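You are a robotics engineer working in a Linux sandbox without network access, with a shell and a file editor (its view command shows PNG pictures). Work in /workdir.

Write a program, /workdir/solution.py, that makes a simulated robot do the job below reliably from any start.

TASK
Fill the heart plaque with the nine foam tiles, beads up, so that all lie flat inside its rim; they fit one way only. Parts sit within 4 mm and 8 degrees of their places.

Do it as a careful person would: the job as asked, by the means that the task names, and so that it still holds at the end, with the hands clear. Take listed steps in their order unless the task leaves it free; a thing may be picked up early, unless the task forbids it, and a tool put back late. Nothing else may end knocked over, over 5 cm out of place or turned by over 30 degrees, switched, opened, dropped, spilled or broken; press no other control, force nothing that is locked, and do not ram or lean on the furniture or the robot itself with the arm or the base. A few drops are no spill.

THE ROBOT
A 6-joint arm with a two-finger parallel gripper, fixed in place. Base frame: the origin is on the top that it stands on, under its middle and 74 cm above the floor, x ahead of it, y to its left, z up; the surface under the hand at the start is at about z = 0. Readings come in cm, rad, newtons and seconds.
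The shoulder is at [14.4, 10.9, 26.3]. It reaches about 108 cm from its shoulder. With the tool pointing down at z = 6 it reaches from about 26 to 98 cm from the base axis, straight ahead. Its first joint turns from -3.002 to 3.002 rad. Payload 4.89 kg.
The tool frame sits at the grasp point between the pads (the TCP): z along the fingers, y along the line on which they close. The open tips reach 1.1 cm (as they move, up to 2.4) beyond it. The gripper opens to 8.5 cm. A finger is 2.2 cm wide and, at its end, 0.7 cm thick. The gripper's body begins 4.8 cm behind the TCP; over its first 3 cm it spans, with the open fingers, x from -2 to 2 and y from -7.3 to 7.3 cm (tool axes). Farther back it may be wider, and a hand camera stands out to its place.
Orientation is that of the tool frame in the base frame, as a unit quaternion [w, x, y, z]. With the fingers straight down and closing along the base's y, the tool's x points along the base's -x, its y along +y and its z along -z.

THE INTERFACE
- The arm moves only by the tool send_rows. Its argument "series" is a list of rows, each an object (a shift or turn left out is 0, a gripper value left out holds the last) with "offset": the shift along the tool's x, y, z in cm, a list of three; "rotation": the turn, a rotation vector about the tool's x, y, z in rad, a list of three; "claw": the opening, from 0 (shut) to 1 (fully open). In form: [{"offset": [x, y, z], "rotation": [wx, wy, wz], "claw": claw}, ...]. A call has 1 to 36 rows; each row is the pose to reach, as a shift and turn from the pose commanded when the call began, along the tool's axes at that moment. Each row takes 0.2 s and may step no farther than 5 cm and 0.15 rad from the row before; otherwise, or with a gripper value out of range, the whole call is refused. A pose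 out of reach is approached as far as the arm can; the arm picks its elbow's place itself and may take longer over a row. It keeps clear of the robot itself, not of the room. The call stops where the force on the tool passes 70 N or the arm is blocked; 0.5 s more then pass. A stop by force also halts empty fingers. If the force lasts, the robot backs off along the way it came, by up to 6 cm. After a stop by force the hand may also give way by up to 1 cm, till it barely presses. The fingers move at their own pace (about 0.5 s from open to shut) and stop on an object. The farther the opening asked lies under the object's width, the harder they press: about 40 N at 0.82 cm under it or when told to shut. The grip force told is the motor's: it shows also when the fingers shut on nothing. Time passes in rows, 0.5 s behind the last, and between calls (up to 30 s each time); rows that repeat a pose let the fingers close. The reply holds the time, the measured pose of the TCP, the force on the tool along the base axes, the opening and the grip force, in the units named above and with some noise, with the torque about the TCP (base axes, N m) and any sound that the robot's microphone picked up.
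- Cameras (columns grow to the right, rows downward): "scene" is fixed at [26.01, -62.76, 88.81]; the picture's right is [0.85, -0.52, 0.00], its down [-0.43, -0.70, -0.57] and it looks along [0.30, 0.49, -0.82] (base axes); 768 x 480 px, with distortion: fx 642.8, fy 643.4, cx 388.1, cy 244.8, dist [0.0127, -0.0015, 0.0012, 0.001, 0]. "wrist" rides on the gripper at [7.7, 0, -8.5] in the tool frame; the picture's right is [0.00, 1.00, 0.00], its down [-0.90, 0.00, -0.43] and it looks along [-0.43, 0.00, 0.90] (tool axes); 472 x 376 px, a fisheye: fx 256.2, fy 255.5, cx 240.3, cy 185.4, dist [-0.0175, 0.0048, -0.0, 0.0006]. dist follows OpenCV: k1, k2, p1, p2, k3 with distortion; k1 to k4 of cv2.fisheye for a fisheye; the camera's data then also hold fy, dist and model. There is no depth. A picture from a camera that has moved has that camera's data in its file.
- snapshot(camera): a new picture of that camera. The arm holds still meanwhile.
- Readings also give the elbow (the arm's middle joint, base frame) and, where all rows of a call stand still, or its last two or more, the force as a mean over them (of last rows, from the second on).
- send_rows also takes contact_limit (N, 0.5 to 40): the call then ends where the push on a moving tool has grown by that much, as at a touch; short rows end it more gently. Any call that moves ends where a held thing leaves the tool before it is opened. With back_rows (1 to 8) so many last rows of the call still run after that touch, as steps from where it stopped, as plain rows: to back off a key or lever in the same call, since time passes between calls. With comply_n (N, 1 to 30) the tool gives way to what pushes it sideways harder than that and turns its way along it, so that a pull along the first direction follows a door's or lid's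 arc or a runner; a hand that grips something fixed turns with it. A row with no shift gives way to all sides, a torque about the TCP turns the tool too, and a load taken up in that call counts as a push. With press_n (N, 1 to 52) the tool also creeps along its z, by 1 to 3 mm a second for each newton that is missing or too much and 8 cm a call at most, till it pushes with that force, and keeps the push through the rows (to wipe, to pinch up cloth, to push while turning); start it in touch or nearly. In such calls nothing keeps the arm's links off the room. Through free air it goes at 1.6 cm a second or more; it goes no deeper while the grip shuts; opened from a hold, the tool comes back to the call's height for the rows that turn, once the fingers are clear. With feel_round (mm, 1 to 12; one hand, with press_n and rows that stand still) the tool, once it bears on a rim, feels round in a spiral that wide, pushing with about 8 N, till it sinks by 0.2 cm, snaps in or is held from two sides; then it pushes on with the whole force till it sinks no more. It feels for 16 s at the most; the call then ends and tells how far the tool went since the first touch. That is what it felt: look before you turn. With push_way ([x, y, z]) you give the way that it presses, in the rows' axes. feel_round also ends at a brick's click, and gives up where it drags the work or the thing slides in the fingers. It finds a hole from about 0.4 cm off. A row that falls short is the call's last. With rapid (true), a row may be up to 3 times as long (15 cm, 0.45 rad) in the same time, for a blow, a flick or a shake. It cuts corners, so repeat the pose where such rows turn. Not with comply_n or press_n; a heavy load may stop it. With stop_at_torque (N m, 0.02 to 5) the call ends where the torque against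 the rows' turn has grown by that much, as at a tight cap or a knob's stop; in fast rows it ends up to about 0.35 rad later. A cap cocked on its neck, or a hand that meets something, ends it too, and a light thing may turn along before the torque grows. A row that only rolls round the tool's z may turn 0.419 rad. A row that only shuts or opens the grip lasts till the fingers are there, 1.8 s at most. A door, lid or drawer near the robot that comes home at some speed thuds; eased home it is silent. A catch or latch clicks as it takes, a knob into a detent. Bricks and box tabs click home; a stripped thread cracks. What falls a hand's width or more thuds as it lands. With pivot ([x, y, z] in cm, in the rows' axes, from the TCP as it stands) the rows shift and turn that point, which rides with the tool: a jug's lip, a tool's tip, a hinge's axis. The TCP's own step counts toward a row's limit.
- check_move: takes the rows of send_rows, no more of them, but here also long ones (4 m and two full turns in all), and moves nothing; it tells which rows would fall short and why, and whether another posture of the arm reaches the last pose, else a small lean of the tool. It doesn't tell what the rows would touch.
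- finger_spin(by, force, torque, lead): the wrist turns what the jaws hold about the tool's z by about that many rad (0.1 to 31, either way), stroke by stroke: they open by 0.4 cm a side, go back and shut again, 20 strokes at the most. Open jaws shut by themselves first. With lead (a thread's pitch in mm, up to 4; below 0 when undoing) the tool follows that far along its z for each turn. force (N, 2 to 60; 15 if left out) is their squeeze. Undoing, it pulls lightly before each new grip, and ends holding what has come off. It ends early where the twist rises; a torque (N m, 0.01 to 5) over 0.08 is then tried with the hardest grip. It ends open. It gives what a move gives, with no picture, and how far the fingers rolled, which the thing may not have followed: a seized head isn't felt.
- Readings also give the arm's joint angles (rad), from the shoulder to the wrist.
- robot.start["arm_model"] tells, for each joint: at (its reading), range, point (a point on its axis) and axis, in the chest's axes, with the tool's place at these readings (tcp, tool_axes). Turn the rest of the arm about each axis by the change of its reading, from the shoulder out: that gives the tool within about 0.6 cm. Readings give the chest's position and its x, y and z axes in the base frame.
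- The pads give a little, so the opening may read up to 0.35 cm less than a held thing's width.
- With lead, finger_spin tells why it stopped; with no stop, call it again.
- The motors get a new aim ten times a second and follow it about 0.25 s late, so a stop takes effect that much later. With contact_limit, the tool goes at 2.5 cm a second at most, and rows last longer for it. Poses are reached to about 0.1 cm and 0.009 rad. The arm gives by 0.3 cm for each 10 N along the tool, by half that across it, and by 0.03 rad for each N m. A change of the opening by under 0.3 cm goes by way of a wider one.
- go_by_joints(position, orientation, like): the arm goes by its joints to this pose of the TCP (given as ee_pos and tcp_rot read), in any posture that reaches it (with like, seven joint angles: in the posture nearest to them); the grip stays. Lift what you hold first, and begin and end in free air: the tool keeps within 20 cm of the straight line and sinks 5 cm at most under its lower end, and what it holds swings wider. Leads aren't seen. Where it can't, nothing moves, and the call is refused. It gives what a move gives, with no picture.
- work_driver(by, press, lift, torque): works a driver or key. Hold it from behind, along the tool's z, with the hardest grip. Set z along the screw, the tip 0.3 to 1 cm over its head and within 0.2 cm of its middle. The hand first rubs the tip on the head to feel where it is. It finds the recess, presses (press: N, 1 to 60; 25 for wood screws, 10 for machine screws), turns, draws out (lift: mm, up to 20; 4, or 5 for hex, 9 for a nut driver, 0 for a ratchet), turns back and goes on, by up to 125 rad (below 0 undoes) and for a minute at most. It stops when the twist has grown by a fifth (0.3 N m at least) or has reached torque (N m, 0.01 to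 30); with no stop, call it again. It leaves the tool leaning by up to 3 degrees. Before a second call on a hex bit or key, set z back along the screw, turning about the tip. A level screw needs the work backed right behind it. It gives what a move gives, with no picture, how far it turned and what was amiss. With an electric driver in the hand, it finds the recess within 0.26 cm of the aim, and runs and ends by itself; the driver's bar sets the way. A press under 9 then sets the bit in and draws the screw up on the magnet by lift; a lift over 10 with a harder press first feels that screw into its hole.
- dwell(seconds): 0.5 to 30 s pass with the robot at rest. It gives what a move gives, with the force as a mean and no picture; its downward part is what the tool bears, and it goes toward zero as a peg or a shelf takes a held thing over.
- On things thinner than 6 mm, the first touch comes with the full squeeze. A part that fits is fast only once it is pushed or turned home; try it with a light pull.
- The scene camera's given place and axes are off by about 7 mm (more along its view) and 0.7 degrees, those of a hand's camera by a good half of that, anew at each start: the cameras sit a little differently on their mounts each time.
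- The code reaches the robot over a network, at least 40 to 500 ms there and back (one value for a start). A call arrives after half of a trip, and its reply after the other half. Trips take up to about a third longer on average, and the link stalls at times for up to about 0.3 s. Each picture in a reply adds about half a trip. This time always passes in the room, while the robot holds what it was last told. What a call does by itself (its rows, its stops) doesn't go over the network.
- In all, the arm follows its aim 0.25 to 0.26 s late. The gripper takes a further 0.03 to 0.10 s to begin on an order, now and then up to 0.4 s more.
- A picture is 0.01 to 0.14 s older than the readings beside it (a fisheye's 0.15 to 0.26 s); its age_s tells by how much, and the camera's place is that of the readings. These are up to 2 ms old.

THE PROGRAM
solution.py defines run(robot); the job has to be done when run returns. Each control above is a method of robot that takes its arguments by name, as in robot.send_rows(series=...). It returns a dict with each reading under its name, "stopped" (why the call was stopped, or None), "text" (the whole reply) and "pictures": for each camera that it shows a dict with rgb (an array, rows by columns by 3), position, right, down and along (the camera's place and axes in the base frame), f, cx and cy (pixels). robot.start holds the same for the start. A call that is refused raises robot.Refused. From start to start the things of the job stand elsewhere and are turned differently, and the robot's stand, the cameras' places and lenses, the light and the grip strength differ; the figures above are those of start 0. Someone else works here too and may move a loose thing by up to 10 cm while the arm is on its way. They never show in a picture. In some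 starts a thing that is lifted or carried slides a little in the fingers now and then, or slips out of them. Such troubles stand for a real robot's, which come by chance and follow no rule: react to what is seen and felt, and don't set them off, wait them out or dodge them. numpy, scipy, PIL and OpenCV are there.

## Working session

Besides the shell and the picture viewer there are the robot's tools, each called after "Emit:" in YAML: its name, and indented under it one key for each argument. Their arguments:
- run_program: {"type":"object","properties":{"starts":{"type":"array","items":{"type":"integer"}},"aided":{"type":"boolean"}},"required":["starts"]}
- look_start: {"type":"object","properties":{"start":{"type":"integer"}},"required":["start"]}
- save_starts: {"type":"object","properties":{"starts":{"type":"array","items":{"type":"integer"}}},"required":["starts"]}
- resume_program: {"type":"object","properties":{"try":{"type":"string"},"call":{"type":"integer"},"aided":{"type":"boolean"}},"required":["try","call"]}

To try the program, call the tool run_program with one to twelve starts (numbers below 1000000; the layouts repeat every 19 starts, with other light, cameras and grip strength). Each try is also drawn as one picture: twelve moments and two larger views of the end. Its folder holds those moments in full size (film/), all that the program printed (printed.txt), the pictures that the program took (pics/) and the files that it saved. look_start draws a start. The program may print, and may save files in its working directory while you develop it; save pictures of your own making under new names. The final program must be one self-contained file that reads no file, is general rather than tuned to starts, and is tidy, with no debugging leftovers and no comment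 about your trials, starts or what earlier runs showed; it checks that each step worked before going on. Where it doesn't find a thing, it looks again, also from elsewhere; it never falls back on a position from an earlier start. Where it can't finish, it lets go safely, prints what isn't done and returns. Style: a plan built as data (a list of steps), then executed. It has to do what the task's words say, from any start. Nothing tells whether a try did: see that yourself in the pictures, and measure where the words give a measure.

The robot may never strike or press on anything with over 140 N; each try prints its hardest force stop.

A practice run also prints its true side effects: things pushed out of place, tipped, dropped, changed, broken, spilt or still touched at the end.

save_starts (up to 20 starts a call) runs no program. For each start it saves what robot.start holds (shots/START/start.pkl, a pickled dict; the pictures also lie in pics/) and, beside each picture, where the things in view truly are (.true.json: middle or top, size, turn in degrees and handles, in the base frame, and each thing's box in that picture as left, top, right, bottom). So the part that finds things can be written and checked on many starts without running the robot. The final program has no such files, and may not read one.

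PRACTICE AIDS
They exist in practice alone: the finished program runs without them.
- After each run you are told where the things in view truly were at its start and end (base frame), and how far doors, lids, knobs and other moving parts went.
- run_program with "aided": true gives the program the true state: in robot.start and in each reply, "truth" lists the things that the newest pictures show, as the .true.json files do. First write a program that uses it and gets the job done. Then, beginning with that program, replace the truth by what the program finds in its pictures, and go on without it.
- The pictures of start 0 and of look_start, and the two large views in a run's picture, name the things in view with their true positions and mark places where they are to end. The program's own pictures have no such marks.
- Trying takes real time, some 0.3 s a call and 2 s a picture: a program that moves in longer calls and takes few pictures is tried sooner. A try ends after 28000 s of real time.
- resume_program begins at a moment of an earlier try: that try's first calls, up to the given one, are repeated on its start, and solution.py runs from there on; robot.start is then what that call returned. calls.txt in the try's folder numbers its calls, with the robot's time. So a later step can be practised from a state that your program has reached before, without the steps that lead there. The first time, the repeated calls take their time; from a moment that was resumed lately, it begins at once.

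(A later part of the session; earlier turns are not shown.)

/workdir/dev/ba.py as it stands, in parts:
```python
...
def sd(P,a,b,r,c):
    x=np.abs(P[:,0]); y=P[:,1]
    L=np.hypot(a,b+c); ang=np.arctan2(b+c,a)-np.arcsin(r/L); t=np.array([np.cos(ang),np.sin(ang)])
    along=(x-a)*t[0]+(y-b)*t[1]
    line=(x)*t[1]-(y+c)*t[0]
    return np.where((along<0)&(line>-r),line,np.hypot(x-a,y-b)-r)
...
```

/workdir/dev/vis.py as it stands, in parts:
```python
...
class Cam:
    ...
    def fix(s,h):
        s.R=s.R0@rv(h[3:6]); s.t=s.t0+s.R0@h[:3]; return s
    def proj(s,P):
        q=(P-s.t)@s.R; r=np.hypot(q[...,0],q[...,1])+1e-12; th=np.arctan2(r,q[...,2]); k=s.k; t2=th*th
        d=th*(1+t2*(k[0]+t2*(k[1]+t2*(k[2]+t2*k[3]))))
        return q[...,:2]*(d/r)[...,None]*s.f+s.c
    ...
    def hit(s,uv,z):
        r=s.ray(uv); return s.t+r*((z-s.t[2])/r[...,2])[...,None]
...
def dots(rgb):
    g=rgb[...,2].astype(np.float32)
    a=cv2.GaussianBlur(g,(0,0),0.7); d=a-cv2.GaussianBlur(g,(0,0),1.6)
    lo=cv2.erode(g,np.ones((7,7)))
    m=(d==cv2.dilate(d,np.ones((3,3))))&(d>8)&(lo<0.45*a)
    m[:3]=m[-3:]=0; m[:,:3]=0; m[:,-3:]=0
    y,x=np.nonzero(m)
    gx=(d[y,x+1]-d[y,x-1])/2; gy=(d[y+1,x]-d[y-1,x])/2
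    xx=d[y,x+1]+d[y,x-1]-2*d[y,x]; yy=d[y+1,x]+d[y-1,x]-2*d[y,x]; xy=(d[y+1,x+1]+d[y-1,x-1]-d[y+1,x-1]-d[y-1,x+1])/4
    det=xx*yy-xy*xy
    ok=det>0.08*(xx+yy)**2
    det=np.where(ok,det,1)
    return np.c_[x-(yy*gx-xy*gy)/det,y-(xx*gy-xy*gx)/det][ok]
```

View /workdir/tmp/a.png

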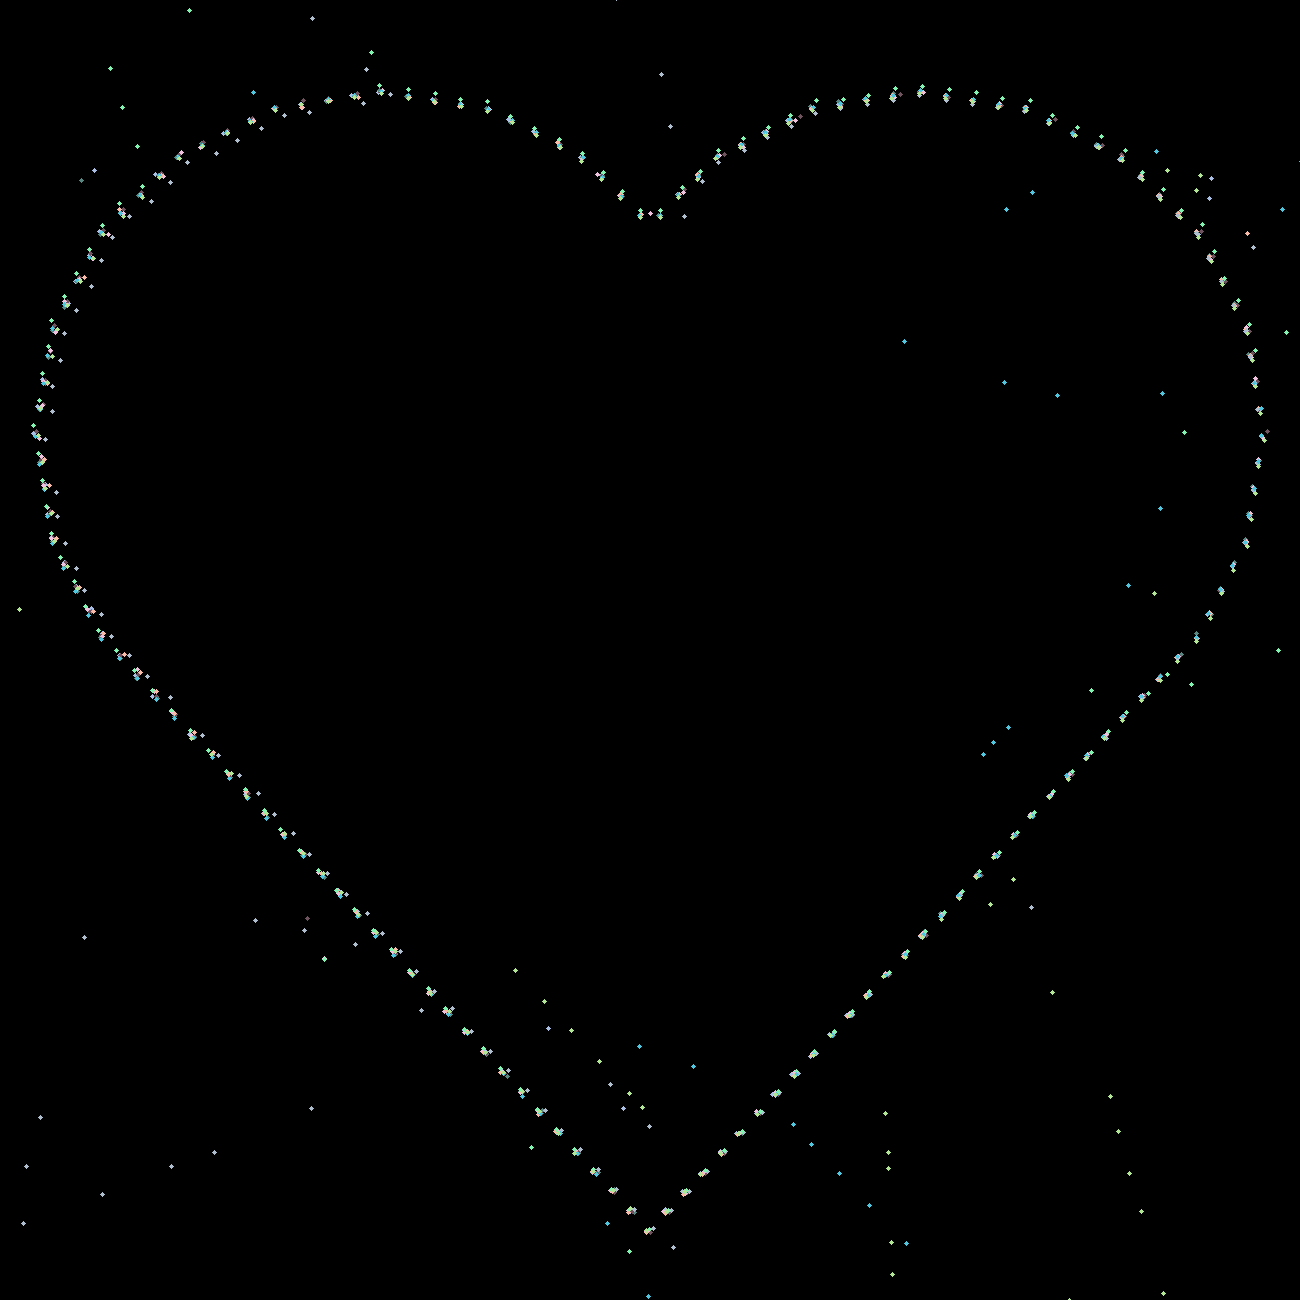

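```bash
cd /workdir; cat > solution.py <<'EOF'
import pickle, time
import numpy as np
from scipy.spatial.transform import Rotation as Rot

def pose_of(r):
    w,x,y,z=r['tcp_rot']
    return np.array(r['ee_pos'],float), Rot.from_quat([x,y,z,w]).as_matrix()
DOWN=np.diag([-1.,1,-1])
def rv(v): return Rot.from_rotvec(v).as_matrix()
def down(yaw): return rv([0,0,yaw])@DOWN

def run(robot):
    st={'r':robot.start,'cmd':pose_of(robot.start)}
    log=[]
    def move(p,R,claw=None,hold=0,**kw):
        p0,R0=st['cmd']; p=np.array(p,float)
        d=R0.T@(p-p0); w=Rot.from_matrix(R0.T@R).as_rotvec()
        n=int(max(np.linalg.norm(d)/4.5,np.linalg.norm(w)/0.14))+1
        rows=[{'offset':list(d*min(k,n)/n),'rotation':list(w*min(k,n)/n)} for k in range(1,n+1+hold)]
        if claw is not None: rows[0]['claw']=claw
        r=robot.send_rows(series=rows,**kw); st['r']=r; st['cmd']=(p,R)
        p1,R1=pose_of(r)
        print('move',np.round(p,2),'err',np.round(p1-p,3),np.round(Rot.from_matrix(R1@R.T).as_rotvec(),4),r['stopped'],r['clock'],r['width'],r['contact_force'])
        return r
    def snap(tag):
        r=robot.snapshot(camera='wrist')
        log.append((tag,dict(r),dict(st['r']),st['cmd']))
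    T=robot.start['truth']
    if isinstance(T,dict): T=T['things']
    c=np.array([t for t in T if t['name']=='heart mosaic board'][0]['centre']); c[2]=0
    az=np.arctan2(c[1],c[0]-6)-0.25
    for y,dx,dy,z,tx,ty in [(-2.4,-3,4,8,0,0),(-2.4,-3,-4,8,0,0),(-1.2,-6,0,8,0,0),(-1.2,0,0,9,0,0.4),(0,-3,0,9,0.35,0),(0,-3,0,9,-0.35,0),(0.8,-3,4,6,0,0),(0.8,-3,-4,6,0,0),(2.0,0,0,7,0,0.4),(2.0,-4,0,13,0,0)]:
        R=down(az+y)
        move(c+R[:,0]*dx+R[:,1]*dy+[0,0,z],R@rv([tx,ty,0])); snap('a')
        move(*st['cmd'],hold=3); snap('b')
    R=down(az+2.0); p=c+[0,0,6]-R[:,0]*3
    for d in [(0,0,0),(0.05,0,0),(0.1,0,0),(0.1,0.1,0),(0,0.1,0),(0,0,0),(0,0,-1),(0,0,-0.9),(0,0,0),(1,0,0),(0,0,0)]:
        move(p+d,R,hold=1); snap('c')
    for cl in (0.4,0.3,0.2,0.15,0.0):
        move(p,R,claw=cl,hold=3); snap('claw')
    p=c+np.array([15,-3,0])+[0,0,8]
    move(p,R); move(p-[0,0,4],R,hold=2)
    r=move(p-[0,0,5.5],R,contact_limit=3); print(r['text']); snap('touch')
    r=robot.send_rows(series=[{}]*3); print(r['text'])
    r=robot.send_rows(series=[{'offset':[0,0,-4]}]*3); print(r['text'])
    pickle.dump((robot.start,log),open('log.pkl','wb'))
EOF
```

```text
(no output)
```

Emit:
run_program:
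  starts: [28]
  aided: true

```text
start 28: the program crashed; ended at 0 s after 0 calls; force stops 0; side effects: none; picture: runs/004_start28/film.png
truly, at the start (base frame, cm): foam tile middle [67.9, 16.1, 1.8], turned 165.0 degrees; foam tile middle [18.2, 35.5, 1.8], turned -75.0 degrees; foam tile middle [77.4, 42.8, 1.8], turned -18.0 degrees; foam tile middle [26.6, 19.0, 1.8], turned -69.0 degrees; foam tile middle [44.4, 9.7, 1.0], turned -31.0 degrees; foam tile middle [40.5, 53.3, 1.0], turned -98.0 degrees; foam tile middle [30.6, 33.2, 1.8], turned -11.0 degrees; foam tile middle [68.3, 32.1, 1.8], turned 102.0 degrees; foam tile middle [81.1, 27.8, 1.8], turned 172.0 degrees
truly, at the end (base frame, cm): foam tile middle [67.9, 16.1, 1.8], turned 165.0 degrees; foam tile middle [18.2, 35.5, 1.8], turned -75.0 degrees; foam tile middle [77.4, 42.8, 1.8], turned -18.0 degrees; foam tile middle [26.6, 19.0, 1.8], turned -69.0 degrees; foam tile middle [44.4, 9.7, 1.0], turned -31.0 degrees; foam tile middle [40.5, 53.3, 1.0], turned -98.0 degrees; foam tile middle [30.6, 33.2, 1.8], turned -11.0 degrees; foam tile middle [68.3, 32.1, 1.8], turned 102.0 degrees; foam tile middle [81.1, 27.8, 1.8], turned 172.0 degrees
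Traceback (most recent call last):
  File "solution.py", line 30, in run
    c=np.array([t for t in T if t['name']=='heart mosaic board'][0]['centre']); c[2]=0
               ~~~~~~~~~~~~~~~~~~~~~~~~~~~~~~~~~~~~~~~~~~~~~~~~~^^^
IndexError: list index out of range
```

```bash
cd /workdir; sed -i "s/c=np.array(\[t for t in T if t\['name'\]=='heart mosaic board'\]\[0\]\['centre'\]); c\[2\]=0/c=np.array([45.5,30.5,0])/" solution.py; grep -n "c=np" solution.py
```

```text
30:    c=np.array([45.5,30.5,0])
```

Emit:
run_program:
  starts: [28]
  aided: true

```text
start 28: the program ran to its end; ended at 86 s after 78 calls; force stops 0; side effects: none; picture: runs/005_start28/film.png
truly, at the start (base frame, cm): foam tile middle [67.9, 16.1, 1.8], turned 165.0 degrees; foam tile middle [18.2, 35.5, 1.8], turned -75.0 degrees; foam tile middle [77.4, 42.8, 1.8], turned -18.0 degrees; foam tile middle [26.6, 19.0, 1.8], turned -69.0 degrees; foam tile middle [44.4, 9.7, 1.0], turned -31.0 degrees; foam tile middle [40.5, 53.3, 1.0], turned -98.0 degrees; foam tile middle [30.6, 33.2, 1.8], turned -11.0 degrees; foam tile middle [68.3, 32.1, 1.8], turned 102.0 degrees; foam tile middle [81.1, 27.8, 1.8], turned 172.0 degrees
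truly, at the end (base frame, cm): foam tile middle [67.9, 16.1, 1.8], turned 165.0 degrees; foam tile middle [18.2, 35.5, 1.8], turned -75.0 degrees; foam tile middle [77.4, 42.8, 1.8], turned -18.0 degrees; foam tile middle [26.6, 19.0, 1.8], turned -69.0 degrees; foam tile middle [44.4, 9.7, 1.0], turned -31.0 degrees; foam tile middle [40.5, 53.3, 1.0], turned -98.0 degrees; foam tile middle [30.6, 33.2, 1.8], turned -11.0 degrees; foam tile middle [68.3, 32.1, 1.8], turned 102.0 degrees; foam tile middle [81.1, 27.8, 1.8], turned 172.0 degrees; heart plaque middle [45.5, 30.3, 1.6], turned 0.0 degrees; heart mosaic board middle [45.5, 30.5, 0.8], turned 0.0 degrees; green paper pad middle [80.0, 58.5, 0.8], turned 0.0 degrees
-0.6, 0.9, -0.4]
move [43.27 32.51  6.  ] err [-0.063  0.1    0.03 ] [ 0.0037 -0.0014  0.002 ] None 67.9 3.38 [0.1, 0.4, 0.4]
move [43.27 32.51  6.  ] err [-0.073  0.1    0.08 ] [ 0.0037 -0.0014  0.002 ] None 70.2 2.53 [-0.3, 0.4, -0.2]
move [43.27 32.51  6.  ] err [-0.083  0.1    0.07 ] [ 0.0037 -0.0014  0.002 ] None 72.5 1.74 [-0.6, 0.0, -0.1]
move [43.27 32.51  6.  ] err [-0.083  0.1    0.07 ] [ 0.0037 -0.0014  0.002 ] None 74.6 1.32 [-0.3, -0.3, 0.9]
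move [43.27 32.51  6.  ] err [-0.083  0.1    0.07 ] [ 0.0037 -0.0014  0.002 ] None 76.8 0.0 [0.3, -0.3, -0.1]
move [60.5 27.5  8. ] err [ 0.04  0.18 -0.25] [0.0026 0.0011 0.002 ] None 79.2 0.0 [0.5, 0.3, 0.3]
move [60.5 27.5  4. ] err [ 0.03  0.2  -0.13] [ 0.0037 -0.0014  0.002 ] None 80.6 0.0 [0.1, 0.2, -0.4]
move [60.5 27.5  2.5] err [-0.06  0.25  0.69] [0.0026 0.0011 0.002 ] stopped in row 1: the force on the tool changed by as much as was asked; the commanded pose now lies on the row's line, as far along as the tool got 82.0 0.0 [0.1, -0.8, 1.6]
clock: 82.0
ee_pos: [60.44, 27.75, 3.19]
tcp_rot: [-0.001, 0.934, -0.358, -0.001]
contact_force: [0.1, -0.8, 1.6]
wrist_torque: [0.0, -0.01, -0.03]
width: 0.0
gripper_force: 24.0
joint angles: [0.25, 0.682, 0.0, 1.84, 2.524, 1.569, -2.159]
elbow: [32.05, 7.03, 59.32]
joints allow a turn about the tool's z of: [5.061, -0.873]
chest position: [0.01, 0.0, 26.31]
chest axes: [[1.0, 0.0, 0.0], [0.0, 1.0, 0.0], [0.0, 0.0, 1.0]]
stopped in row 1: the force on the tool changed by as much as was asked; the commanded pose now lies on the row's line, as far along as the tool got
clock: 83.9
ee_pos: [60.45, 27.75, 3.19]
tcp_rot: [-0.002, 0.934, -0.358, 0.0]
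contact_force: [-0.2, -0.9, 1.4]
mean force: [-0.34, -0.01, 0.28]
wrist_torque: [0.0, 0.01, 0.0]
width: 0.0
gripper_force: 26.1
joint angles: [0.25, 0.682, 0.0, 1.84, 2.524, 1.569, -2.159]
elbow: [32.05, 7.03, 59.32]
joints allow a turn about the tool's z of: [5.061, -0.873]
chest position: [0.01, 0.0, 26.31]
chest axes: [[1.0, 0.0, 0.0], [0.0, 1.0, 0.0], [0.0, 0.0, 1.0]]
clock: 85.3
ee_pos: [60.39, 27.9, 6.89]
tcp_rot: [-0.002, 0.934, -0.358, 0.0]
contact_force: [0.0, 0.5, -0.4]
mean force: [0.14, -0.09, 0.25]
wrist_torque: [-0.05, 0.02, 0.01]
width: 0.0
gripper_force: 26.3
joint angles: [0.251, 0.611, 0.0, 1.833, 2.445, 1.569, -2.157]
elbow: [29.36, 6.72, 61.11]
joints allow a turn about the tool's z of: [5.061, -0.873]
chest position: [0.01, 0.0, 26.31]
chest axes: [[1.0, 0.0, 0.0], [0.0, 1.0, 0.0], [0.0, 0.0, 1.0]]
```

```bash
cd /workdir; head -40 runs/005_start28/printed.txt
```

```text
move [47.92 26.13  8.  ] err [0.008 0.164 0.04 ] [ 0.0017  0.0011 -0.0042] None 3.7 8.53 [-0.5, 0.4, 0.5]
move [47.92 26.13  8.  ] err [0.008 0.094 0.07 ] [ 0.0017  0.0011 -0.0014] None 5.8 8.53 [-0.1, 0.0, -0.4]
move [40.62 29.4   8.  ] err [-0.213 -0.05   0.22 ] [ 0.0011 -0.0017 -0.0014] None 7.5 8.53 [0.1, 0.3, -0.4]
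move [40.62 29.4   8.  ] err [-0.183 -0.06   0.28 ] [ 0.0017  0.0011 -0.0014] None 9.6 8.53 [0.5, 0.2, 0.2]
move [49.71 26.23  8.  ] err [0.047 0.203 0.12 ] [-0.0008 -0.0018  0.004 ] None 12.8 8.53 [0.2, 0.3, -0.4]
move [49.71 26.23  8.  ] err [0.027 0.223 0.13 ] [-0.0008 -0.0018 -0.0005] None 14.9 8.53 [0.1, 0.5, -0.2]
move [45.5 30.5  9. ] err [ 0.18 -0.06  0.15] [-0.0034 -0.0059  0.0027] None 16.7 8.53 [0.6, 0.3, -0.8]
move [45.5 30.5  9. ] err [ 0.17 -0.06  0.15] [-0.0034 -0.0059  0.0027] None 18.8 8.53 [0.5, 0.1, -0.1]
move [48.25 31.69  9.  ] err [ 0.036 -0.069  0.06 ] [0.0007 0.0009 0.0015] None 22.1 8.53 [0.8, 0.6, 0.1]
move [48.25 31.69  9.  ] err [ 0.036 -0.069  0.07 ] [ 0.0012  0.0003 -0.0027] None 24.2 8.53 [-0.3, 0.2, 0.9]
move [48.25 31.69  9.  ] err [-0.024  0.041  0.   ] [ 0.0007  0.0018 -0.0001] None 26.7 8.53 [-0.2, -0.2, -0.4]
move [48.25 31.69  9.  ] err [-0.014  0.011 -0.01 ] [ 0.0007  0.0018 -0.0001] None 28.8 8.53 [0.2, 0.2, -0.2]
move [42.83 34.73  6.  ] err [ 0.173  0.034 -0.02 ] [ 0.0028 -0.0005  0.0051] None 31.4 8.53 [-0.3, 0.3, -0.7]
move [42.83 34.73  6.  ] err [ 0.173  0.024 -0.01 ] [ 0.0028 -0.0005  0.0034] None 33.5 8.53 [0.0, -0.2, -0.2]
move [50.3  31.88  6.  ] err [-0.245 -0.033 -0.05 ] [0.0038 0.0051 0.0034] None 35.2 8.53 [-0.5, 0.5, 0.3]
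move [50.3  31.88  6.  ] err [-0.285 -0.013 -0.05 ] [ 0.0028 -0.0005  0.0034] None 37.3 8.53 [-0.6, -0.6, 1.3]
move [45.5 30.5  7. ] err [0.04 0.02 0.07] [-0.0005 -0.0009  0.0034] None 40.5 8.53 [0.3, -0.3, 0.3]
move [45.5 30.5  7. ] err [0.04 0.02 0.06] [-0.0001 -0.0011  0.0016] None 42.6 8.53 [0.3, -0.3, 0.4]
move [42.53 33.18 13.  ] err [-0.01  0.06 -0.01] [ 0.0023 -0.0052  0.002 ] None 44.4 8.53 [-0.1, 0.2, -0.4]
move [42.53 33.18 13.  ] err [-0.01  0.05 -0.03] [ 0.003  -0.0033  0.002 ] None 46.6 8.53 [0.2, 0.9, 0.6]
move [43.27 32.51  6.  ] err [ 0.047  0.35  -0.1  ] [0.0026 0.0011 0.002 ] None 48.4 8.53 [0.0, -0.7, 0.2]
move [43.32 32.51  6.  ] err [ 0.007  0.35  -0.1  ] [ 0.0037 -0.0014  0.002 ] None 50.2 8.53 [0.4, -0.6, 0.4]
move [43.37 32.51  6.  ] err [ 0.117  0.17  -0.13 ] [ 0.0037 -0.0014  0.002 ] None 51.9 8.53 [-0.9, 0.5, 1.1]
move [43.37 32.61  6.  ] err [ 0.017  0.11  -0.02 ] [ 0.0037 -0.0014  0.002 ] None 53.5 8.53 [0.0, -0.1, -0.3]
move [43.27 32.61  6.  ] err [ 0.007  0.06  -0.01 ] [ 0.0037 -0.0014  0.002 ] None 55.2 8.53 [0.8, 0.3, 0.3]
move [43.27 32.51  6.  ] err [-0.033  0.08  -0.02 ] [ 0.0037 -0.0014  0.002 ] None 56.9 8.53 [0.7, 0.3, 0.0]
move [43.27 32.51  5.  ] err [-0.053  0.07   0.01 ] [ 0.0037 -0.0014  0.002 ] None 58.6 8.53 [0.4, 0.7, 0.5]
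move [43.27 32.51  5.1 ] err [-0.053  0.06   0.07 ] [ 0.0037 -0.0014  0.002 ] None 60.2 8.53 [0.6, 1.1, -0.3]
move [43.27 32.51  6.  ] err [-0.053  0.06   0.05 ] [ 0.0037 -0.0014  0.002 ] None 61.9 8.53 [-0.2, -0.7, 0.2]
move [44.27 32.51  6.  ] err [0.027 0.1   0.02 ] [ 0.0037 -0.0014  0.002 ] None 63.6 8.53 [0.1, -0.8, 0.2]
move [43.27 32.51  6.  ] err [-0.073  0.11   0.04 ] [ 0.0037 -0.0014  0.002 ] None 65.3 8.53 [-0.6, 0.9, -0.4]
move [43.27 32.51  6.  ] err [-0.063  0.1    0.03 ] [ 0.0037 -0.0014  0.002 ] None 67.9 3.38 [0.1, 0.4, 0.4]
move [43.27 32.51  6.  ] err [-0.073  0.1    0.08 ] [ 0.0037 -0.0014  0.002 ] None 70.2 2.53 [-0.3, 0.4, -0.2]
move [43.27 32.51  6.  ] err [-0.083  0.1    0.07 ] [ 0.0037 -0.0014  0.002 ] None 72.5 1.74 [-0.6, 0.0, -0.1]
move [43.27 32.51  6.  ] err [-0.083  0.1    0.07 ] [ 0.0037 -0.0014  0.002 ] None 74.6 1.32 [-0.3, -0.3, 0.9]
move [43.27 32.51  6.  ] err [-0.083  0.1    0.07 ] [ 0.0037 -0.0014  0.002 ] None 76.8 0.0 [0.3, -0.3, -0.1]
move [60.5 27.5  8. ] err [ 0.04  0.18 -0.25] [0.0026 0.0011 0.002 ] None 79.2 0.0 [0.5, 0.3, 0.3]
move [60.5 27.5  4. ] err [ 0.03  0.2  -0.13] [ 0.0037 -0.0014  0.002 ] None 80.6 0.0 [0.1, 0.2, -0.4]
move [60.5 27.5  2.5] err [-0.06  0.25  0.69] [0.0026 0.0011 0.002 ] stopped in row 1: the force on the tool changed by as much as was asked; the commanded pose now lies on the row's line, as far along as the tool got 82.0 0.0 [0.1, -0.8, 1.6]
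clock: 82.0
```

```bash
cd /workdir/dev; cat > ba2.py <<'EOF'
from vis import *
np.set_printoptions(precision=4,suppress=True,linewidth=170)
s,log=pickle.load(open('../runs/003_start9/log.pkl','rb'))
camsA=[Cam(r['pictures']['wrist']) for t,r in log[:9]]
x=np.load('x.npy')
exec(open('ba.py').read().split("def sd")[1].split("def pts")[0].join(["def sd",""]))
# dot model from the clustered points
allp=[]
for c in camsA[1:]:
    P=(c.fix(x[:6]).hit(dots(c.rgb),x[9])[:,:2]-x[6:8])@rv([0,0,x[8]])[:2,:2]
    allp.append(P[np.abs(sd(P,*x[10:]))<0.15])
allp=np.vstack(allp)
from scipy.cluster.hierarchy import fcluster,linkage
l=fcluster(linkage(allp,'average'),0.17,'distance')
M=np.array([np.median(allp[l==i],0) for i in set(l) if (l==i).sum()>=3])
M=M[np.argsort(np.arctan2(M[:,0]+0.1,-M[:,1])%(2*np.pi))]
print(len(M))
s,log=pickle.load(open('../runs/005_start28/log.pkl','rb'))
cams=[Cam(r[1]['pictures']['wrist']) for r in log]
D=[dots(c.rgb) for c in cams]
use=list(range(1,20,2))
def pts(y):
    return np.vstack([(cams[i].fix(y[:6]).hit(D[i],y[9])[:,:2]-y[6:8])@rv([0,0,y[8]])[:2,:2] for i in use])
y=np.r_[np.zeros(6),45.5,30.5,0,2.25]
for thr in (0.6,0.3,0.12):
    m=np.abs(sd(pts(y),*x[10:]))<thr
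    f=lambda y:sd(pts(y),*x[10:])[m]
    y=least_squares(f,y,loss='soft_l1',f_scale=0.03).x
    print(y,m.sum(),np.median(np.abs(f(y))))
def world(y,M): return np.c_[M@rv([0,0,y[8]])[:2,:2].T+y[6:8],np.full(len(M),y[9])]
for it in range(2):
    pairs=[]
    for i in use:
        uv=cams[i].fix(y[:6]).proj(world(y,M)); d,j=cKDTree(D[i]).query(uv); ok=d<1.2
        pairs.append((i,np.nonzero(ok)[0],D[i][j[ok]]))
    def f(z):
        MM=z[10:].reshape(-1,2); W=world(z,MM)
        return np.concatenate([(cams[i].fix(z[:6]).proj(W[k])-uv).ravel() for i,k,uv in pairs]+[(MM-M).ravel()*1])
    z=least_squares(f,np.r_[y,M.ravel()],loss='soft_l1',f_scale=0.3).x
    y=z[:10]; print(y,np.sqrt(np.mean(f(z)**2))); M=z[10:].reshape(-1,2)
np.save('M.npy',M); np.save('y.npy',y)
W=world(y,M)
for i,c in enumerate(cams):
    h=y[:6].copy()
    for it in range(2):
        uv=c.fix(h).proj(W); d,j=cKDTree(D[i]).query(uv); ok=d<1.5
        f=lambda h:(c.fix(h).proj(W[ok])-D[i][j[ok]]).ravel()
        h=least_squares(f,h,loss='soft_l1',f_scale=0.3).x
    c.fix(y[:6]); tip=(np.array(log[i][2]['ee_pos'])-[0,0,3]-c.t)@c.R; p0=c.t+c.R@tip; R0=c.R
    c.fix(h); 
    w,a,b,cc=log[i][2]['tcp_rot']; Rt=Rot.from_quat([a,b,cc,w]).as_matrix()
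    print(i,log[i][0],ok.sum(),round(np.sqrt(np.mean(f(h)**2)),3),c.t+c.R@tip-p0,Rot.from_matrix(c.R@R0.T).as_rotvec(), (np.array(log[i][2]['ee_pos'])-c.t0)@c.R0,Rot.from_matrix(Rt.T@c.R0).as_rotvec())
EOF
python3 ba2.py
```

```text
139
[ 0.1225 -0.376   0.1851 -0.0224 -0.0064  0.0109 45.3819 30.3666  0.      2.3175] 1071 0.26405632750690167
[ 0.0748 -0.6379  0.2017 -0.0366 -0.0018  0.012  45.3562 30.2968  0.0017  2.3568] 622 0.10189694997310195
[ 0.0682 -0.8649  0.2377 -0.048  -0.0011  0.0091 45.3663 30.2759  0.0001  2.3484] 354 0.04415494241899154
[ 0.1084 -0.9001  0.2748 -0.0504 -0.0039  0.0092 45.3614 30.2832  0.0001  2.3394] 0.21662218663988195
[ 0.0902 -0.9129  0.267  -0.0515 -0.0033  0.0072 45.3596 30.282   0.0025  2.3939] 0.1863436523627812
0 a 22 0.499 [-0.0143  0.0071 -0.0231] [ 0.0012 -0.0016 -0.0014] [-0.057  3.34  10.997] [-0.3484 -0.3486  1.5403]
1 b 21 0.371 [-0.0046 -0.0064 -0.0079] [ 0.0008 -0.0003 -0.0004] [-0.04    3.4012 11.0013] [-0.348  -0.3487  1.5422]
2 a 5 0.294 [-0.1858 -0.1231 -0.0437] [ 0.0415 -0.058   0.0062] [-0.0412  3.3811 11.0136] [-0.3467 -0.3508  1.5414]
3 b 6 0.366 [ 0.0006  0.0161 -0.0487] [-0.0069 -0.0062  0.0018] [-0.0172  3.404  10.939 ] [-0.3481 -0.3491  1.5418]
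4 a 15 0.367 [-1.384  -1.1262 -7.8759] [-0.7818  0.8936  0.0102] [-0.0973  3.313  10.9418] [-0.3492 -0.3503  1.546 ]
5 b 14 0.235 [-1.0787 -0.529  -7.9508] [-0.805   0.8815  0.0507] [-0.1     3.2983 10.9236] [-0.3498 -0.3494  1.5422]
6 a 17 0.457 [-0.1234 -0.0623 -0.0937] [ 0.0044 -0.0225  0.0045] [-0.115   3.3127 10.9315] [-0.3474 -0.3492  1.5433]
7 b 19 0.508 [-0.1736 -0.0831 -0.1176] [ 0.0105 -0.0257  0.0044] [-0.1205  3.3102 10.9298] [-0.347  -0.3489  1.5436]
8 a 15 0.542 [-0.0834 -0.1262 -0.1235] [ 0.0128 -0.0244  0.0085] [-0.0698  3.1883 10.9104] [-0.3473 -0.3496  1.5455]
9 b 12 0.477 [-0.0325 -0.0683 -0.0302] [ 0.006  -0.0086  0.0014] [-0.0665  3.186  10.8964] [-0.3483 -0.3493  1.542 ]
10 a 23 0.488 [-0.0154  0.1507  0.2837] [-0.0372 -0.0126  0.0014] [ 0.0079  3.2212 10.8336] [-0.3477 -0.3487  1.5444]
11 b 25 0.555 [-0.0382 -0.0787  0.0913] [ 0.0129 -0.0135 -0.0036] [-0.019   3.2207 10.8308] [-0.3471 -0.3491  1.5443]
12 a 23 0.472 [-0.0233 -0.005   0.0037] [0.0014 0.0012 0.0028] [ 0.0414  3.2341 10.8805] [-0.3472 -0.3483  1.5441]
13 b 22 0.306 [-0.0047 -0.0037  0.0151] [0.0017 0.0015 0.0007] [ 0.0403  3.2292 10.8676] [-0.3477 -0.3479  1.5433]
14 a 16 0.656 [-0.0312  0.0331 -0.1442] [ 0.0056  0.0016 -0.004 ] [-0.0023  3.1921 10.9051] [-0.3445 -0.3525  1.5421]
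15 b 15 0.592 [-0.0524 -0.0281 -0.087 ] [ 0.03   -0.0066 -0.0096] [ 0.0318  3.1952 10.8956] [-0.3477 -0.3478  1.5432]
16 a 31 0.422 [-0.0156 -0.0055 -0.0517] [ 0.0045 -0.0035  0.0017] [ 0.1091  3.3231 10.9028] [-0.3498 -0.3466  1.5441]
17 b 32 0.435 [-0.0174 -0.0183 -0.0508] [ 0.0057 -0.0037  0.0009] [ 0.1139  3.318  10.9043] [-0.3501 -0.3467  1.5432]
18 a 29 0.492 [ 0.0762 -0.0566  0.0401] [0.0056 0.0082 0.0003] [ 0.1173  3.3046 10.94  ] [-0.3529 -0.3493  1.5442]
19 b 30 0.502 [ 0.0273 -0.0412  0.0442] [0.0038 0.0044 0.0013] [ 0.1192  3.2934 10.9464] [-0.3514 -0.348   1.5442]
20 c 16 0.541 [ 0.0017 -0.0051  0.0281] [0.0122 0.0045 0.0004] [ 0.118   3.3281 10.9327] [-0.3465 -0.3486  1.5436]
21 c 16 0.541 [-0.0577 -0.0213  0.0094] [ 0.0156 -0.0042  0.0009] [ 0.126   3.3229 10.9295] [-0.3493 -0.3475  1.544 ]
22 c 14 0.499 [ 0.0835 -0.0358  0.137 ] [0.0157 0.0266 0.0011] [ 0.1419  3.2953 10.9262] [-0.3493 -0.3474  1.5441]
23 c 14 0.579 [ 0.029  -0.0126  0.0568] [ 0.004  -0.0021  0.0011] [ 0.1264  3.3148 10.922 ] [-0.349  -0.3472  1.544 ]
24 c 18 0.604 [-0.0084 -0.0144 -0.0154] [ 0.0084 -0.0053 -0.0006] [ 0.077   3.302  10.9269] [-0.3492 -0.347   1.5443]
25 c 12 0.389 [ 0.0762 -0.0425  0.1104] [0.0092 0.0185 0.0038] [ 0.0986  3.2966 10.9243] [-0.3491 -0.3471  1.5441]
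26 c 13 0.568 [0.0238 0.0201 0.0341] [ 0.0129  0.0113 -0.0015] [ 0.1184  3.3106 10.9434] [-0.3493 -0.3471  1.5442]
27 c 15 0.434 [ 0.0002 -0.0054  0.023 ] [0.0135 0.0011 0.0007] [ 0.1199  3.2926 10.9213] [-0.3489 -0.347   1.544 ]
28 c 20 0.539 [-0.0353 -0.0221 -0.0073] [ 0.0132 -0.006   0.0013] [ 0.098   3.3155 10.9131] [-0.3492 -0.3473  1.5439]
29 c 10 0.5 [-0.0653 -0.0144 -0.0554] [-0.0179 -0.0277 -0.0018] [ 0.1062  3.2871 10.9302] [-0.349  -0.347   1.5441]
30 c 17 0.587 [-0.0374 -0.0391 -0.0089] [ 0.0077 -0.0093 -0.0011] [ 0.118   3.3332 10.9311] [-0.3492 -0.3471  1.5442]
31 claw 19 0.569 [-0.0201 -0.0414  0.053 ] [0.0183 0.0068 0.002 ] [ 0.1188  3.3162 10.934 ] [-0.3492 -0.3471  1.5442]
32 claw 22 0.611 [-0.0083 -0.0537  0.0436] [ 0.0206  0.0055 -0.0015] [ 0.1184  3.3158 10.9341] [-0.3492 -0.3471  1.5442]
33 claw 20 0.568 [ 0.0254 -0.036   0.0969] [ 0.0196  0.0138 -0.0013] [ 0.118   3.3152 10.9343] [-0.3493 -0.3471  1.5441]
34 claw 18 0.576 [ 0.0271 -0.0372  0.1086] [ 0.021   0.0158 -0.0009] [ 0.118   3.3152 10.9343] [-0.3493 -0.3471  1.5441]
35 claw 21 0.576 [ 0.0283 -0.0363  0.1099] [ 0.0208  0.0154 -0.0011] [ 0.118   3.3152 10.9343] [-0.3493 -0.3471  1.5441]
36 touch 5 0.235 [-17.5975  -0.9823  -6.9102] [-0.2196  0.4588 -0.6055] [ 0.1255  3.3016 10.9161] [-0.3465 -0.348   1.5439]
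```

```bash
cd /workdir/dev; python3 -c "
from vis import *
s,log=pickle.load(open('../runs/005_start28/log.pkl','rb'))
M=np.load('M.npy')
out=[]
for i in (1,5,9,19,33,35):
    c=Cam(log[i][1]['pictures']['wrist']); im=cv2.resize(c.rgb[...,::-1],None,fx=1.4,fy=1.4,interpolation=cv2.INTER_CUBIC)
    if i<10:
      for p in dots(c.rgb): cv2.circle(im,tuple(int(v) for v in (p+.5)*1.4),1,(0,0,255),-1)
      for p in c.proj(np.c_[M+[45.5,30.5],np.full(len(M),2.3)]): cv2.circle(im,tuple(int(v) for v in (p+.5)*1.4),1,(0,255,0),-1)
    out.append(im)
cv2.imwrite('../tmp/a.png',np.vstack([np.hstack(out[:3]),np.hstack(out[3:])]))
"
```

```text
(no output)
```

View /workdir/tmp/a.png

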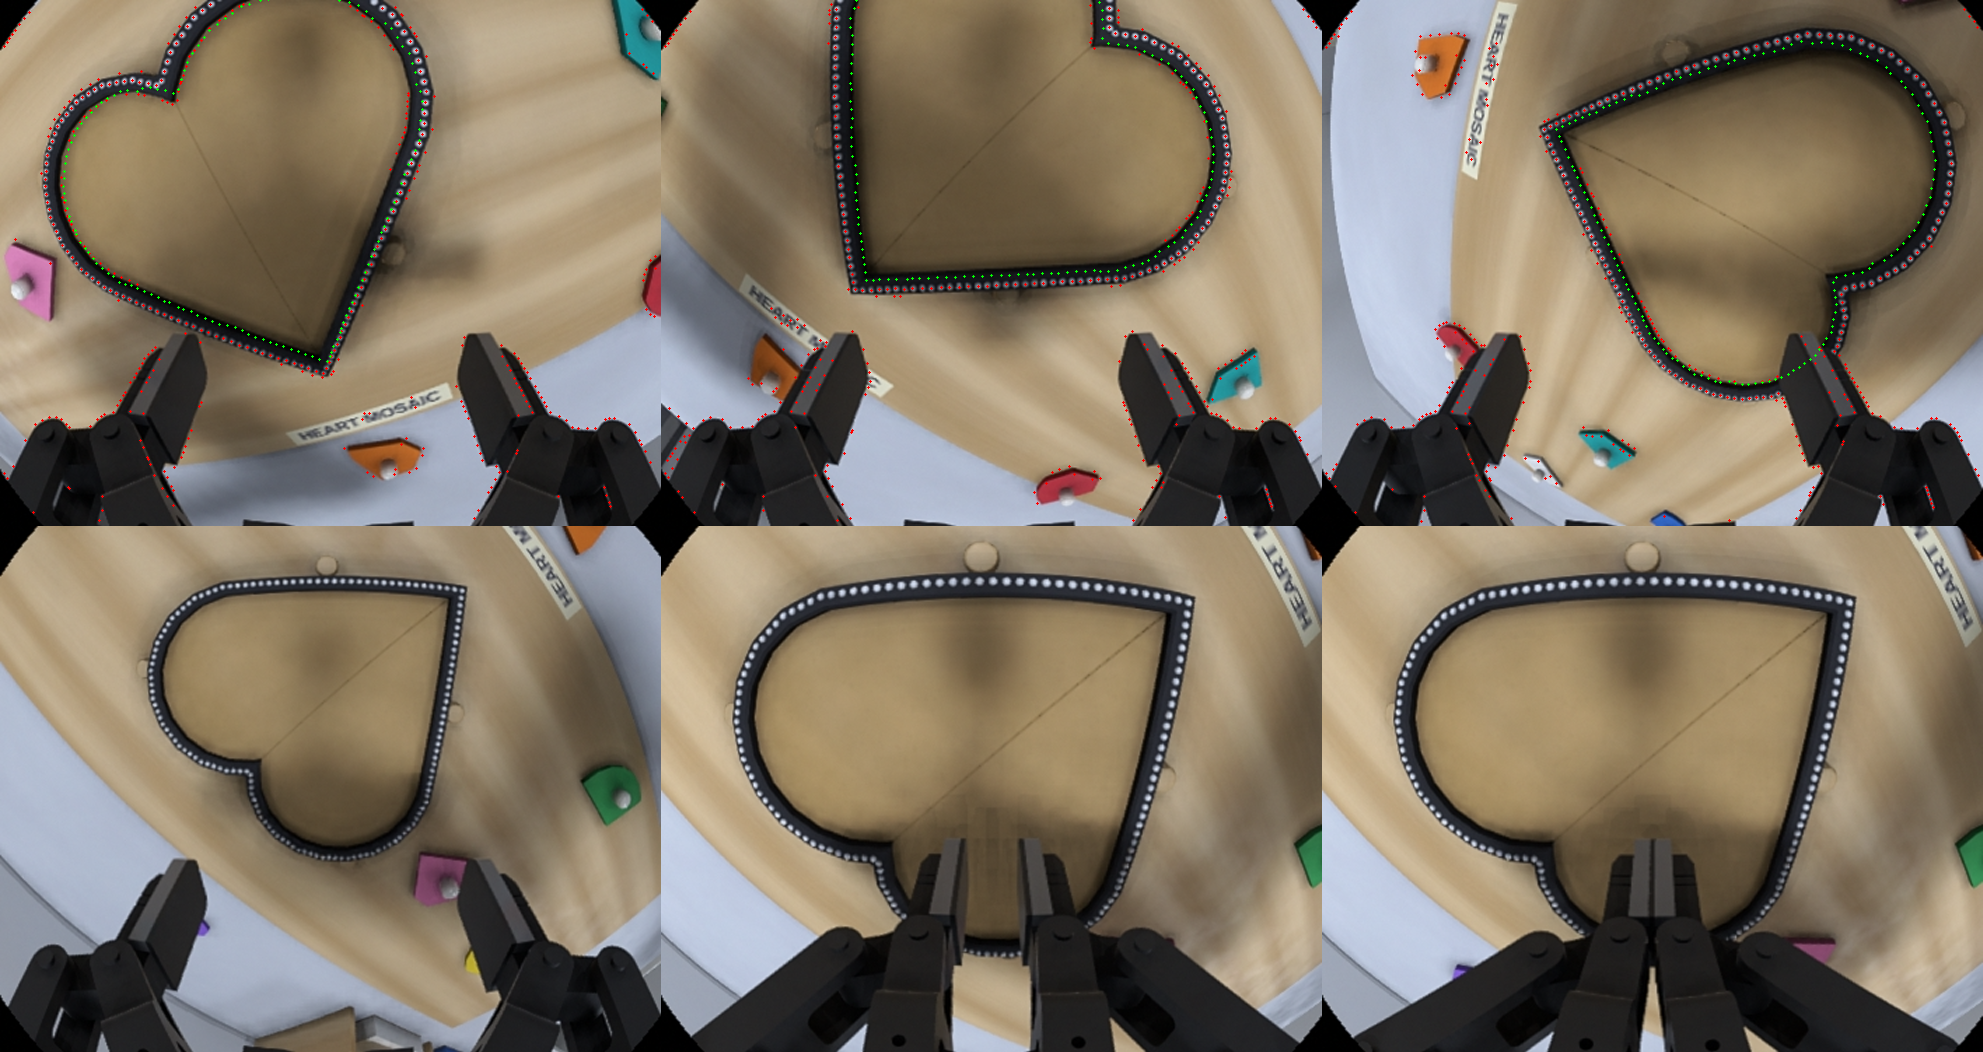

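```bash
cd /workdir/dev; python3 - <<'EOF'
s=open('vis.py').read()
s=s.replace("""    lo=cv2.erode(g,np.ones((7,7)))
    m=(d==cv2.dilate(d,np.ones((3,3))))&(d>8)&(lo<0.45*a)
""","""    lo=cv2.morphologyEx(a,cv2.MORPH_OPEN,cv2.getStructuringElement(cv2.MORPH_ELLIPSE,(7,7)))
    m=(d==cv2.dilate(d,np.ones((3,3))))&(d>4)&(lo<0.72*a)
""")
open('vis.py','w').write(s)
s=open('ba2.py').read()
s=s.replace("for thr in (0.6,0.3,0.12):","for thr in (1.5,0.8,0.3,0.12):").replace(", (np.array(log[i][2]['ee_pos'])-c.t0)@c.R0,Rot.from_matrix(Rt.T@c.R0).as_rotvec())",", np.array(log[i][2]['ee_pos'])-c.t0-c.R0@[0,3.29,10.98])")
open('ba2.py','w').write(s)
EOF
python3 ba2.py
```

```text
139
[ 0.1842 -0.2216  1.046   0.0014  0.0013  0.0023 45.566  30.5731 -0.0002  2.4746] 1252 0.021565486323612326
[ 0.1919 -0.221   1.0463  0.0014  0.0009  0.0022 45.5656 30.5733 -0.      2.4731] 1273 0.02174572964218857
[ 0.1938 -0.2207  1.0451  0.0014  0.0008  0.0021 45.5658 30.5734 -0.      2.4737] 1260 0.02138574447803676
[ 0.1942 -0.221   1.0451  0.0014  0.0008  0.0021 45.5658 30.5735 -0.      2.4737] 1259 0.02132285053259908
[ 0.1982 -0.2656  0.9996 -0.      0.0007  0.0021 45.5693 30.5974 -0.0003  2.4045] 0.24109099532727893
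[ 0.1982 -0.2709  0.998  -0.0002  0.0007  0.0021 45.5698 30.5987 -0.0002  2.3962] 0.2447822671850728
0 a 123 0.194 [ 0.0038  0.0246 -0.0377] [-0.0014  0.0032 -0.0007] [-0.0735 -0.0244  0.0062]
1 b 123 0.174 [ 0.0044 -0.0047 -0.0271] [-0.0004  0.0026  0.0002] [-0.0814 -0.0836  0.0285]
2 a 119 0.183 [ 0.0003  0.0034 -0.0466] [-0.0029 -0.0027 -0.0001] [-0.0773 -0.0713  0.0088]
3 b 119 0.165 [ 0.0055 -0.0019  0.0149] [-0.0015 -0.0014 -0.0002] [-0.0505 -0.0709  0.0859]
4 a 103 0.18 [-0.0046  0.0082  0.0013] [-0.0016 -0.0002  0.0009] [-0.0663 -0.0713  0.0443]
5 b 103 0.17 [-0.0108  0.0105  0.0034] [-0.0014 -0.0011  0.    ] [-0.0831 -0.0582  0.0543]
6 a 129 0.146 [ 0.0073 -0.0186  0.0075] [-0.0002  0.0001 -0.0001] [-0.0675 -0.0953  0.0495]
7 b 129 0.14 [-0.0119 -0.0061  0.0025] [ 0.0009  0.0013 -0.0002] [-0.0732 -0.0974  0.0511]
8 a 130 0.187 [-0.0165  0.0035 -0.0101] [-0.0007 -0.0019  0.0005] [-0.0885 -0.1023  0.0418]
9 b 130 0.185 [-0.0179  0.0084 -0.0031] [-0.0012 -0.0022 -0.0005] [-0.0989 -0.0989  0.0516]
10 a 139 0.198 [ 0.015  -0.0114  0.0355] [0.0046 0.0005 0.0009] [-0.1037 -0.0749  0.0993]
11 b 139 0.215 [ 0.0161 -0.0126  0.0343] [0.0031 0.0013 0.0008] [-0.095  -0.0994  0.0923]
12 a 129 0.268 [-0.0045  0.006  -0.0159] [ 0.0002 -0.0011  0.0009] [-0.0716 -0.0728  0.0657]
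13 b 129 0.257 [-0.0005  0.0037 -0.0062] [ 0.0003 -0.0008 -0.0004] [-0.0742 -0.0824  0.0752]
14 a 122 0.252 [ 0.0177 -0.0026 -0.0454] [0.005  0.0023 0.0003] [-0.0404 -0.1137  0.0253]
15 b 123 0.248 [ 0.0152 -0.002  -0.0386] [0.005  0.001  0.0004] [-0.0728 -0.1029  0.0353]
16 a 125 0.151 [-0.0123  0.0154  0.0052] [-0.001  -0.0007  0.0014] [-0.095  -0.0611  0.0787]
17 b 125 0.148 [-0.0097  0.0054  0.0071] [-0.0006 -0.0007 -0.0003] [-0.0945 -0.0681  0.077 ]
18 a 139 0.147 [0.0276 0.0026 0.019 ] [-0.0003  0.      0.0004] [-0.0756 -0.0899  0.0421]
19 b 139 0.135 [0.0228 0.0011 0.0121] [-0.0002  0.0012  0.0004] [-0.0714 -0.0963  0.0315]
20 c 133 0.238 [-0.0001  0.02   -0.0254] [0.0014 0.002  0.0004] [-0.0894 -0.0785  0.0589]
21 c 133 0.235 [-0.0055  0.0125 -0.0151] [0.0017 0.0018 0.0001] [-0.0903 -0.0884  0.0595]
22 c 132 0.265 [-0.0086 -0.0089 -0.0053] [0.0019 0.0014 0.0002] [-0.0814 -0.1178  0.0506]
23 c 132 0.251 [-0.0026  0.0104 -0.0027] [0.0019 0.0019 0.0004] [-0.0828 -0.0957  0.0628]
24 c 133 0.254 [ 0.0138  0.0324 -0.0253] [0.0024 0.0019 0.0006] [-0.0427 -0.0653  0.053 ]
25 c 139 0.31 [ 0.0094 -0.0012 -0.0179] [0.0019 0.0018 0.0007] [-0.0527 -0.0854  0.0529]
26 c 125 0.316 [-0.0078  0.0164 -0.0272] [0.0023 0.0015 0.0004] [-0.0814 -0.0861  0.0416]
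27 c 122 0.303 [ 0.0104  0.004  -0.0158] [0.0024 0.002  0.0002] [-0.0633 -0.1045  0.0538]
28 c 138 0.266 [ 0.0091  0.0317 -0.0084] [0.0014 0.0019 0.0004] [-0.0614 -0.0768  0.0712]
29 c 125 0.227 [ 0.0045 -0.0103 -0.0059] [0.002  0.0027 0.0003] [-0.0533 -0.0951  0.0435]
30 c 138 0.275 [-0.0124  0.0088 -0.0057] [0.0012 0.0022 0.0009] [-0.0924 -0.0758  0.0625]
31 claw 123 0.236 [-0.0092  0.0093 -0.0154] [0.0013 0.002  0.0007] [-0.0824 -0.0858  0.0525]
32 claw 122 0.24 [-0.0067  0.0062 -0.0154] [0.0013 0.0023 0.0007] [-0.082  -0.0857  0.0523]
33 claw 123 0.252 [ 0.0042  0.0089 -0.0072] [0.0009 0.0026 0.0006] [-0.0813 -0.0857  0.0518]
34 claw 122 0.232 [ 0.0018  0.0066 -0.0099] [0.0011 0.0022 0.0006] [-0.0813 -0.0857  0.0518]
35 claw 121 0.238 [ 0.0026  0.0093 -0.0101] [0.0008 0.0021 0.0005] [-0.0813 -0.0857  0.0518]
36 touch 15 0.262 [-0.0228  0.0193  0.1571] [-0.0172 -0.0184  0.0025] [-0.0714 -0.1048  0.0624]
```

```bash
cd /workdir/dev; cat > ba3.py <<'EOF'
from vis import *
np.set_printoptions(precision=4,suppress=True,linewidth=170)
M=np.load('M.npy'); y=np.load('y.npy'); x=np.load('x.npy')
def world(y,M): return np.c_[M@rv([0,0,y[8]])[:2,:2].T+y[6:8],np.full(len(M),y[9])]
def setc(c,z):
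    p=c.p; c.fix(z[:6]); c.f=np.array([p['f']*(1+z[10]),p['fy']*(1+z[11])]); c.c=np.array([p['cx'],p['cy']])+z[12:14]; c.k=p['dist']+np.r_[z[14],0,0,0]; return c
def centroid(c,W):
    # scale-matched blob centre
    uv=c.proj(W); dist=np.linalg.norm(W-c.t,axis=1); s=0.11*256/dist
    g=c.rgb[...,2].astype(float)
    o=np.mgrid[-5:5.1:0.5,-5:5.1:0.5].reshape(2,-1).T
    for it in range(8):
        q=uv[:,None]+o; I=ndi.map_coordinates(g,[q[...,1],q[...,0]],order=1)
        r2=(o**2).sum(1)[None]/s[:,None]**2
        m=r2<2.6
        lo=np.where(m,I,255).min(1,keepdims=True); hi=np.where(r2<1,I,0).max(1,keepdims=True)
        w=np.clip((I-lo)/(hi-lo+1e-6)-0.35,0,0.3)*m
        uv=uv+(w@o)/(w.sum(1,keepdims=True)+1e-9)
    return uv
for name,use,y0 in (('005_start28',list(range(1,20,2))+[26],y),('003_start9',list(range(1,9))+[33,34,35,36],np.r_[-0.25,0.13,-0.39,0.0068,0,0,45.428,30.5,0,2.25])):
  s,log=pickle.load(open(f'../runs/{name}/log.pkl','rb'))
  cams=[Cam(r[1]['pictures']['wrist']) for r in log]
  D=[dots(c.rgb) for c in cams]
  for mode in (0,1):
   for free in (0,1):
    z=np.r_[y0,np.zeros(5)]; MM=M
    for it in range(2):
        pairs=[]
        for i in use:
            c=setc(cams[i],z); W=world(z,MM); uv=c.proj(W); d,j=cKDTree(D[i]).query(uv); ok=d<1.2
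            q=centroid(c,W) if mode else D[i][j]
            ok&=np.linalg.norm(q-uv,axis=1)<1.2
            pairs.append((i,np.nonzero(ok)[0],q[ok]))
        def f(z):
            MM=z[15:].reshape(-1,2); W=world(z,MM)
            return np.concatenate([(setc(cams[i],z).proj(W[k])-uv).ravel() for i,k,uv in pairs]+[(MM-M).ravel()*0.3,z[10:15]*(1e-3 if free else 1e4),[(z[9]-2.25)*(0 if '28' in name else 100)]])
        r=least_squares(f,np.r_[z,MM.ravel()],loss='soft_l1',f_scale=0.3,x_scale='jac')
        z=r.x[:15]; MM=r.x[15:].reshape(-1,2)
    print(name,mode,z,np.sqrt(np.mean(r.fun**2)),np.ptp(MM,axis=0))
    np.savez(f'ba_{name}_{mode}{free}.npz',z=z,M=MM)
EOF
time python3 ba3.py
```

```text
005_start28 0 [ 0.196  -0.2713  1.0024 -0.0003  0.0008  0.0021 45.5705 30.5974 -0.0003  2.3991  0.     -0.0001 -0.      0.      0.    ] 0.2503650501776905 [18.1803 16.9013]
005_start28 0 [ 0.1882 -0.2662  1.1025  0.0011  0.0004  0.0021 45.5706 30.5982 -0.0003  2.4036 -0.0061 -0.0068 -0.204  -0.2438  0.0013] 0.24312199723352174 [18.1762 16.8963]
005_start28 1 [ 0.1863 -0.2506  0.9942  0.001   0.0014  0.0022 45.5745 30.6011 -0.0002  2.4074  0.     -0.      0.      0.      0.    ] 0.21407818045944327 [18.1741 16.9021]
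005_start28 1 [ 0.1874 -0.2449  1.0035  0.0008  0.0017  0.0022 45.5745 30.6012 -0.0002  2.4083 -0.0006 -0.001   0.0877  0.1278  0.0004] 0.21290772763460453 [18.1737 16.9011]
003_start9 0 [-0.1978  0.0633 -0.519   0.0047 -0.0042  0.0003 45.4235 30.5086 -0.0001  2.2499  0.     -0.     -0.      0.      0.    ] 0.31793349541655436 [18.1964 16.884 ]
003_start9 0 [-0.2153  0.0623 -0.4919 -0.0052 -0.0148  0.0001 45.4212 30.5079 -0.0001  2.25   -0.0039 -0.0045 -2.8707  2.4191  0.0079] 0.29079817222395715 [18.1927 16.8862]
003_start9 1 [-0.2051  0.0594 -0.513   0.0048 -0.0038  0.0005 45.4226 30.5093 -0.0003  2.2499  0.     -0.     -0.      0.      0.    ] 0.29208577929608165 [18.2015 16.8875]
003_start9 1 [-0.2169  0.0643 -0.5112 -0.0029 -0.0138  0.0003 45.4214 30.5095 -0.0002  2.25   -0.0019 -0.0022 -2.6489  1.9681  0.0061] 0.28018059356261144 [18.1987 16.9074]
real	0m31.843s
user	0m57.344s
sys	0m0.245s
```

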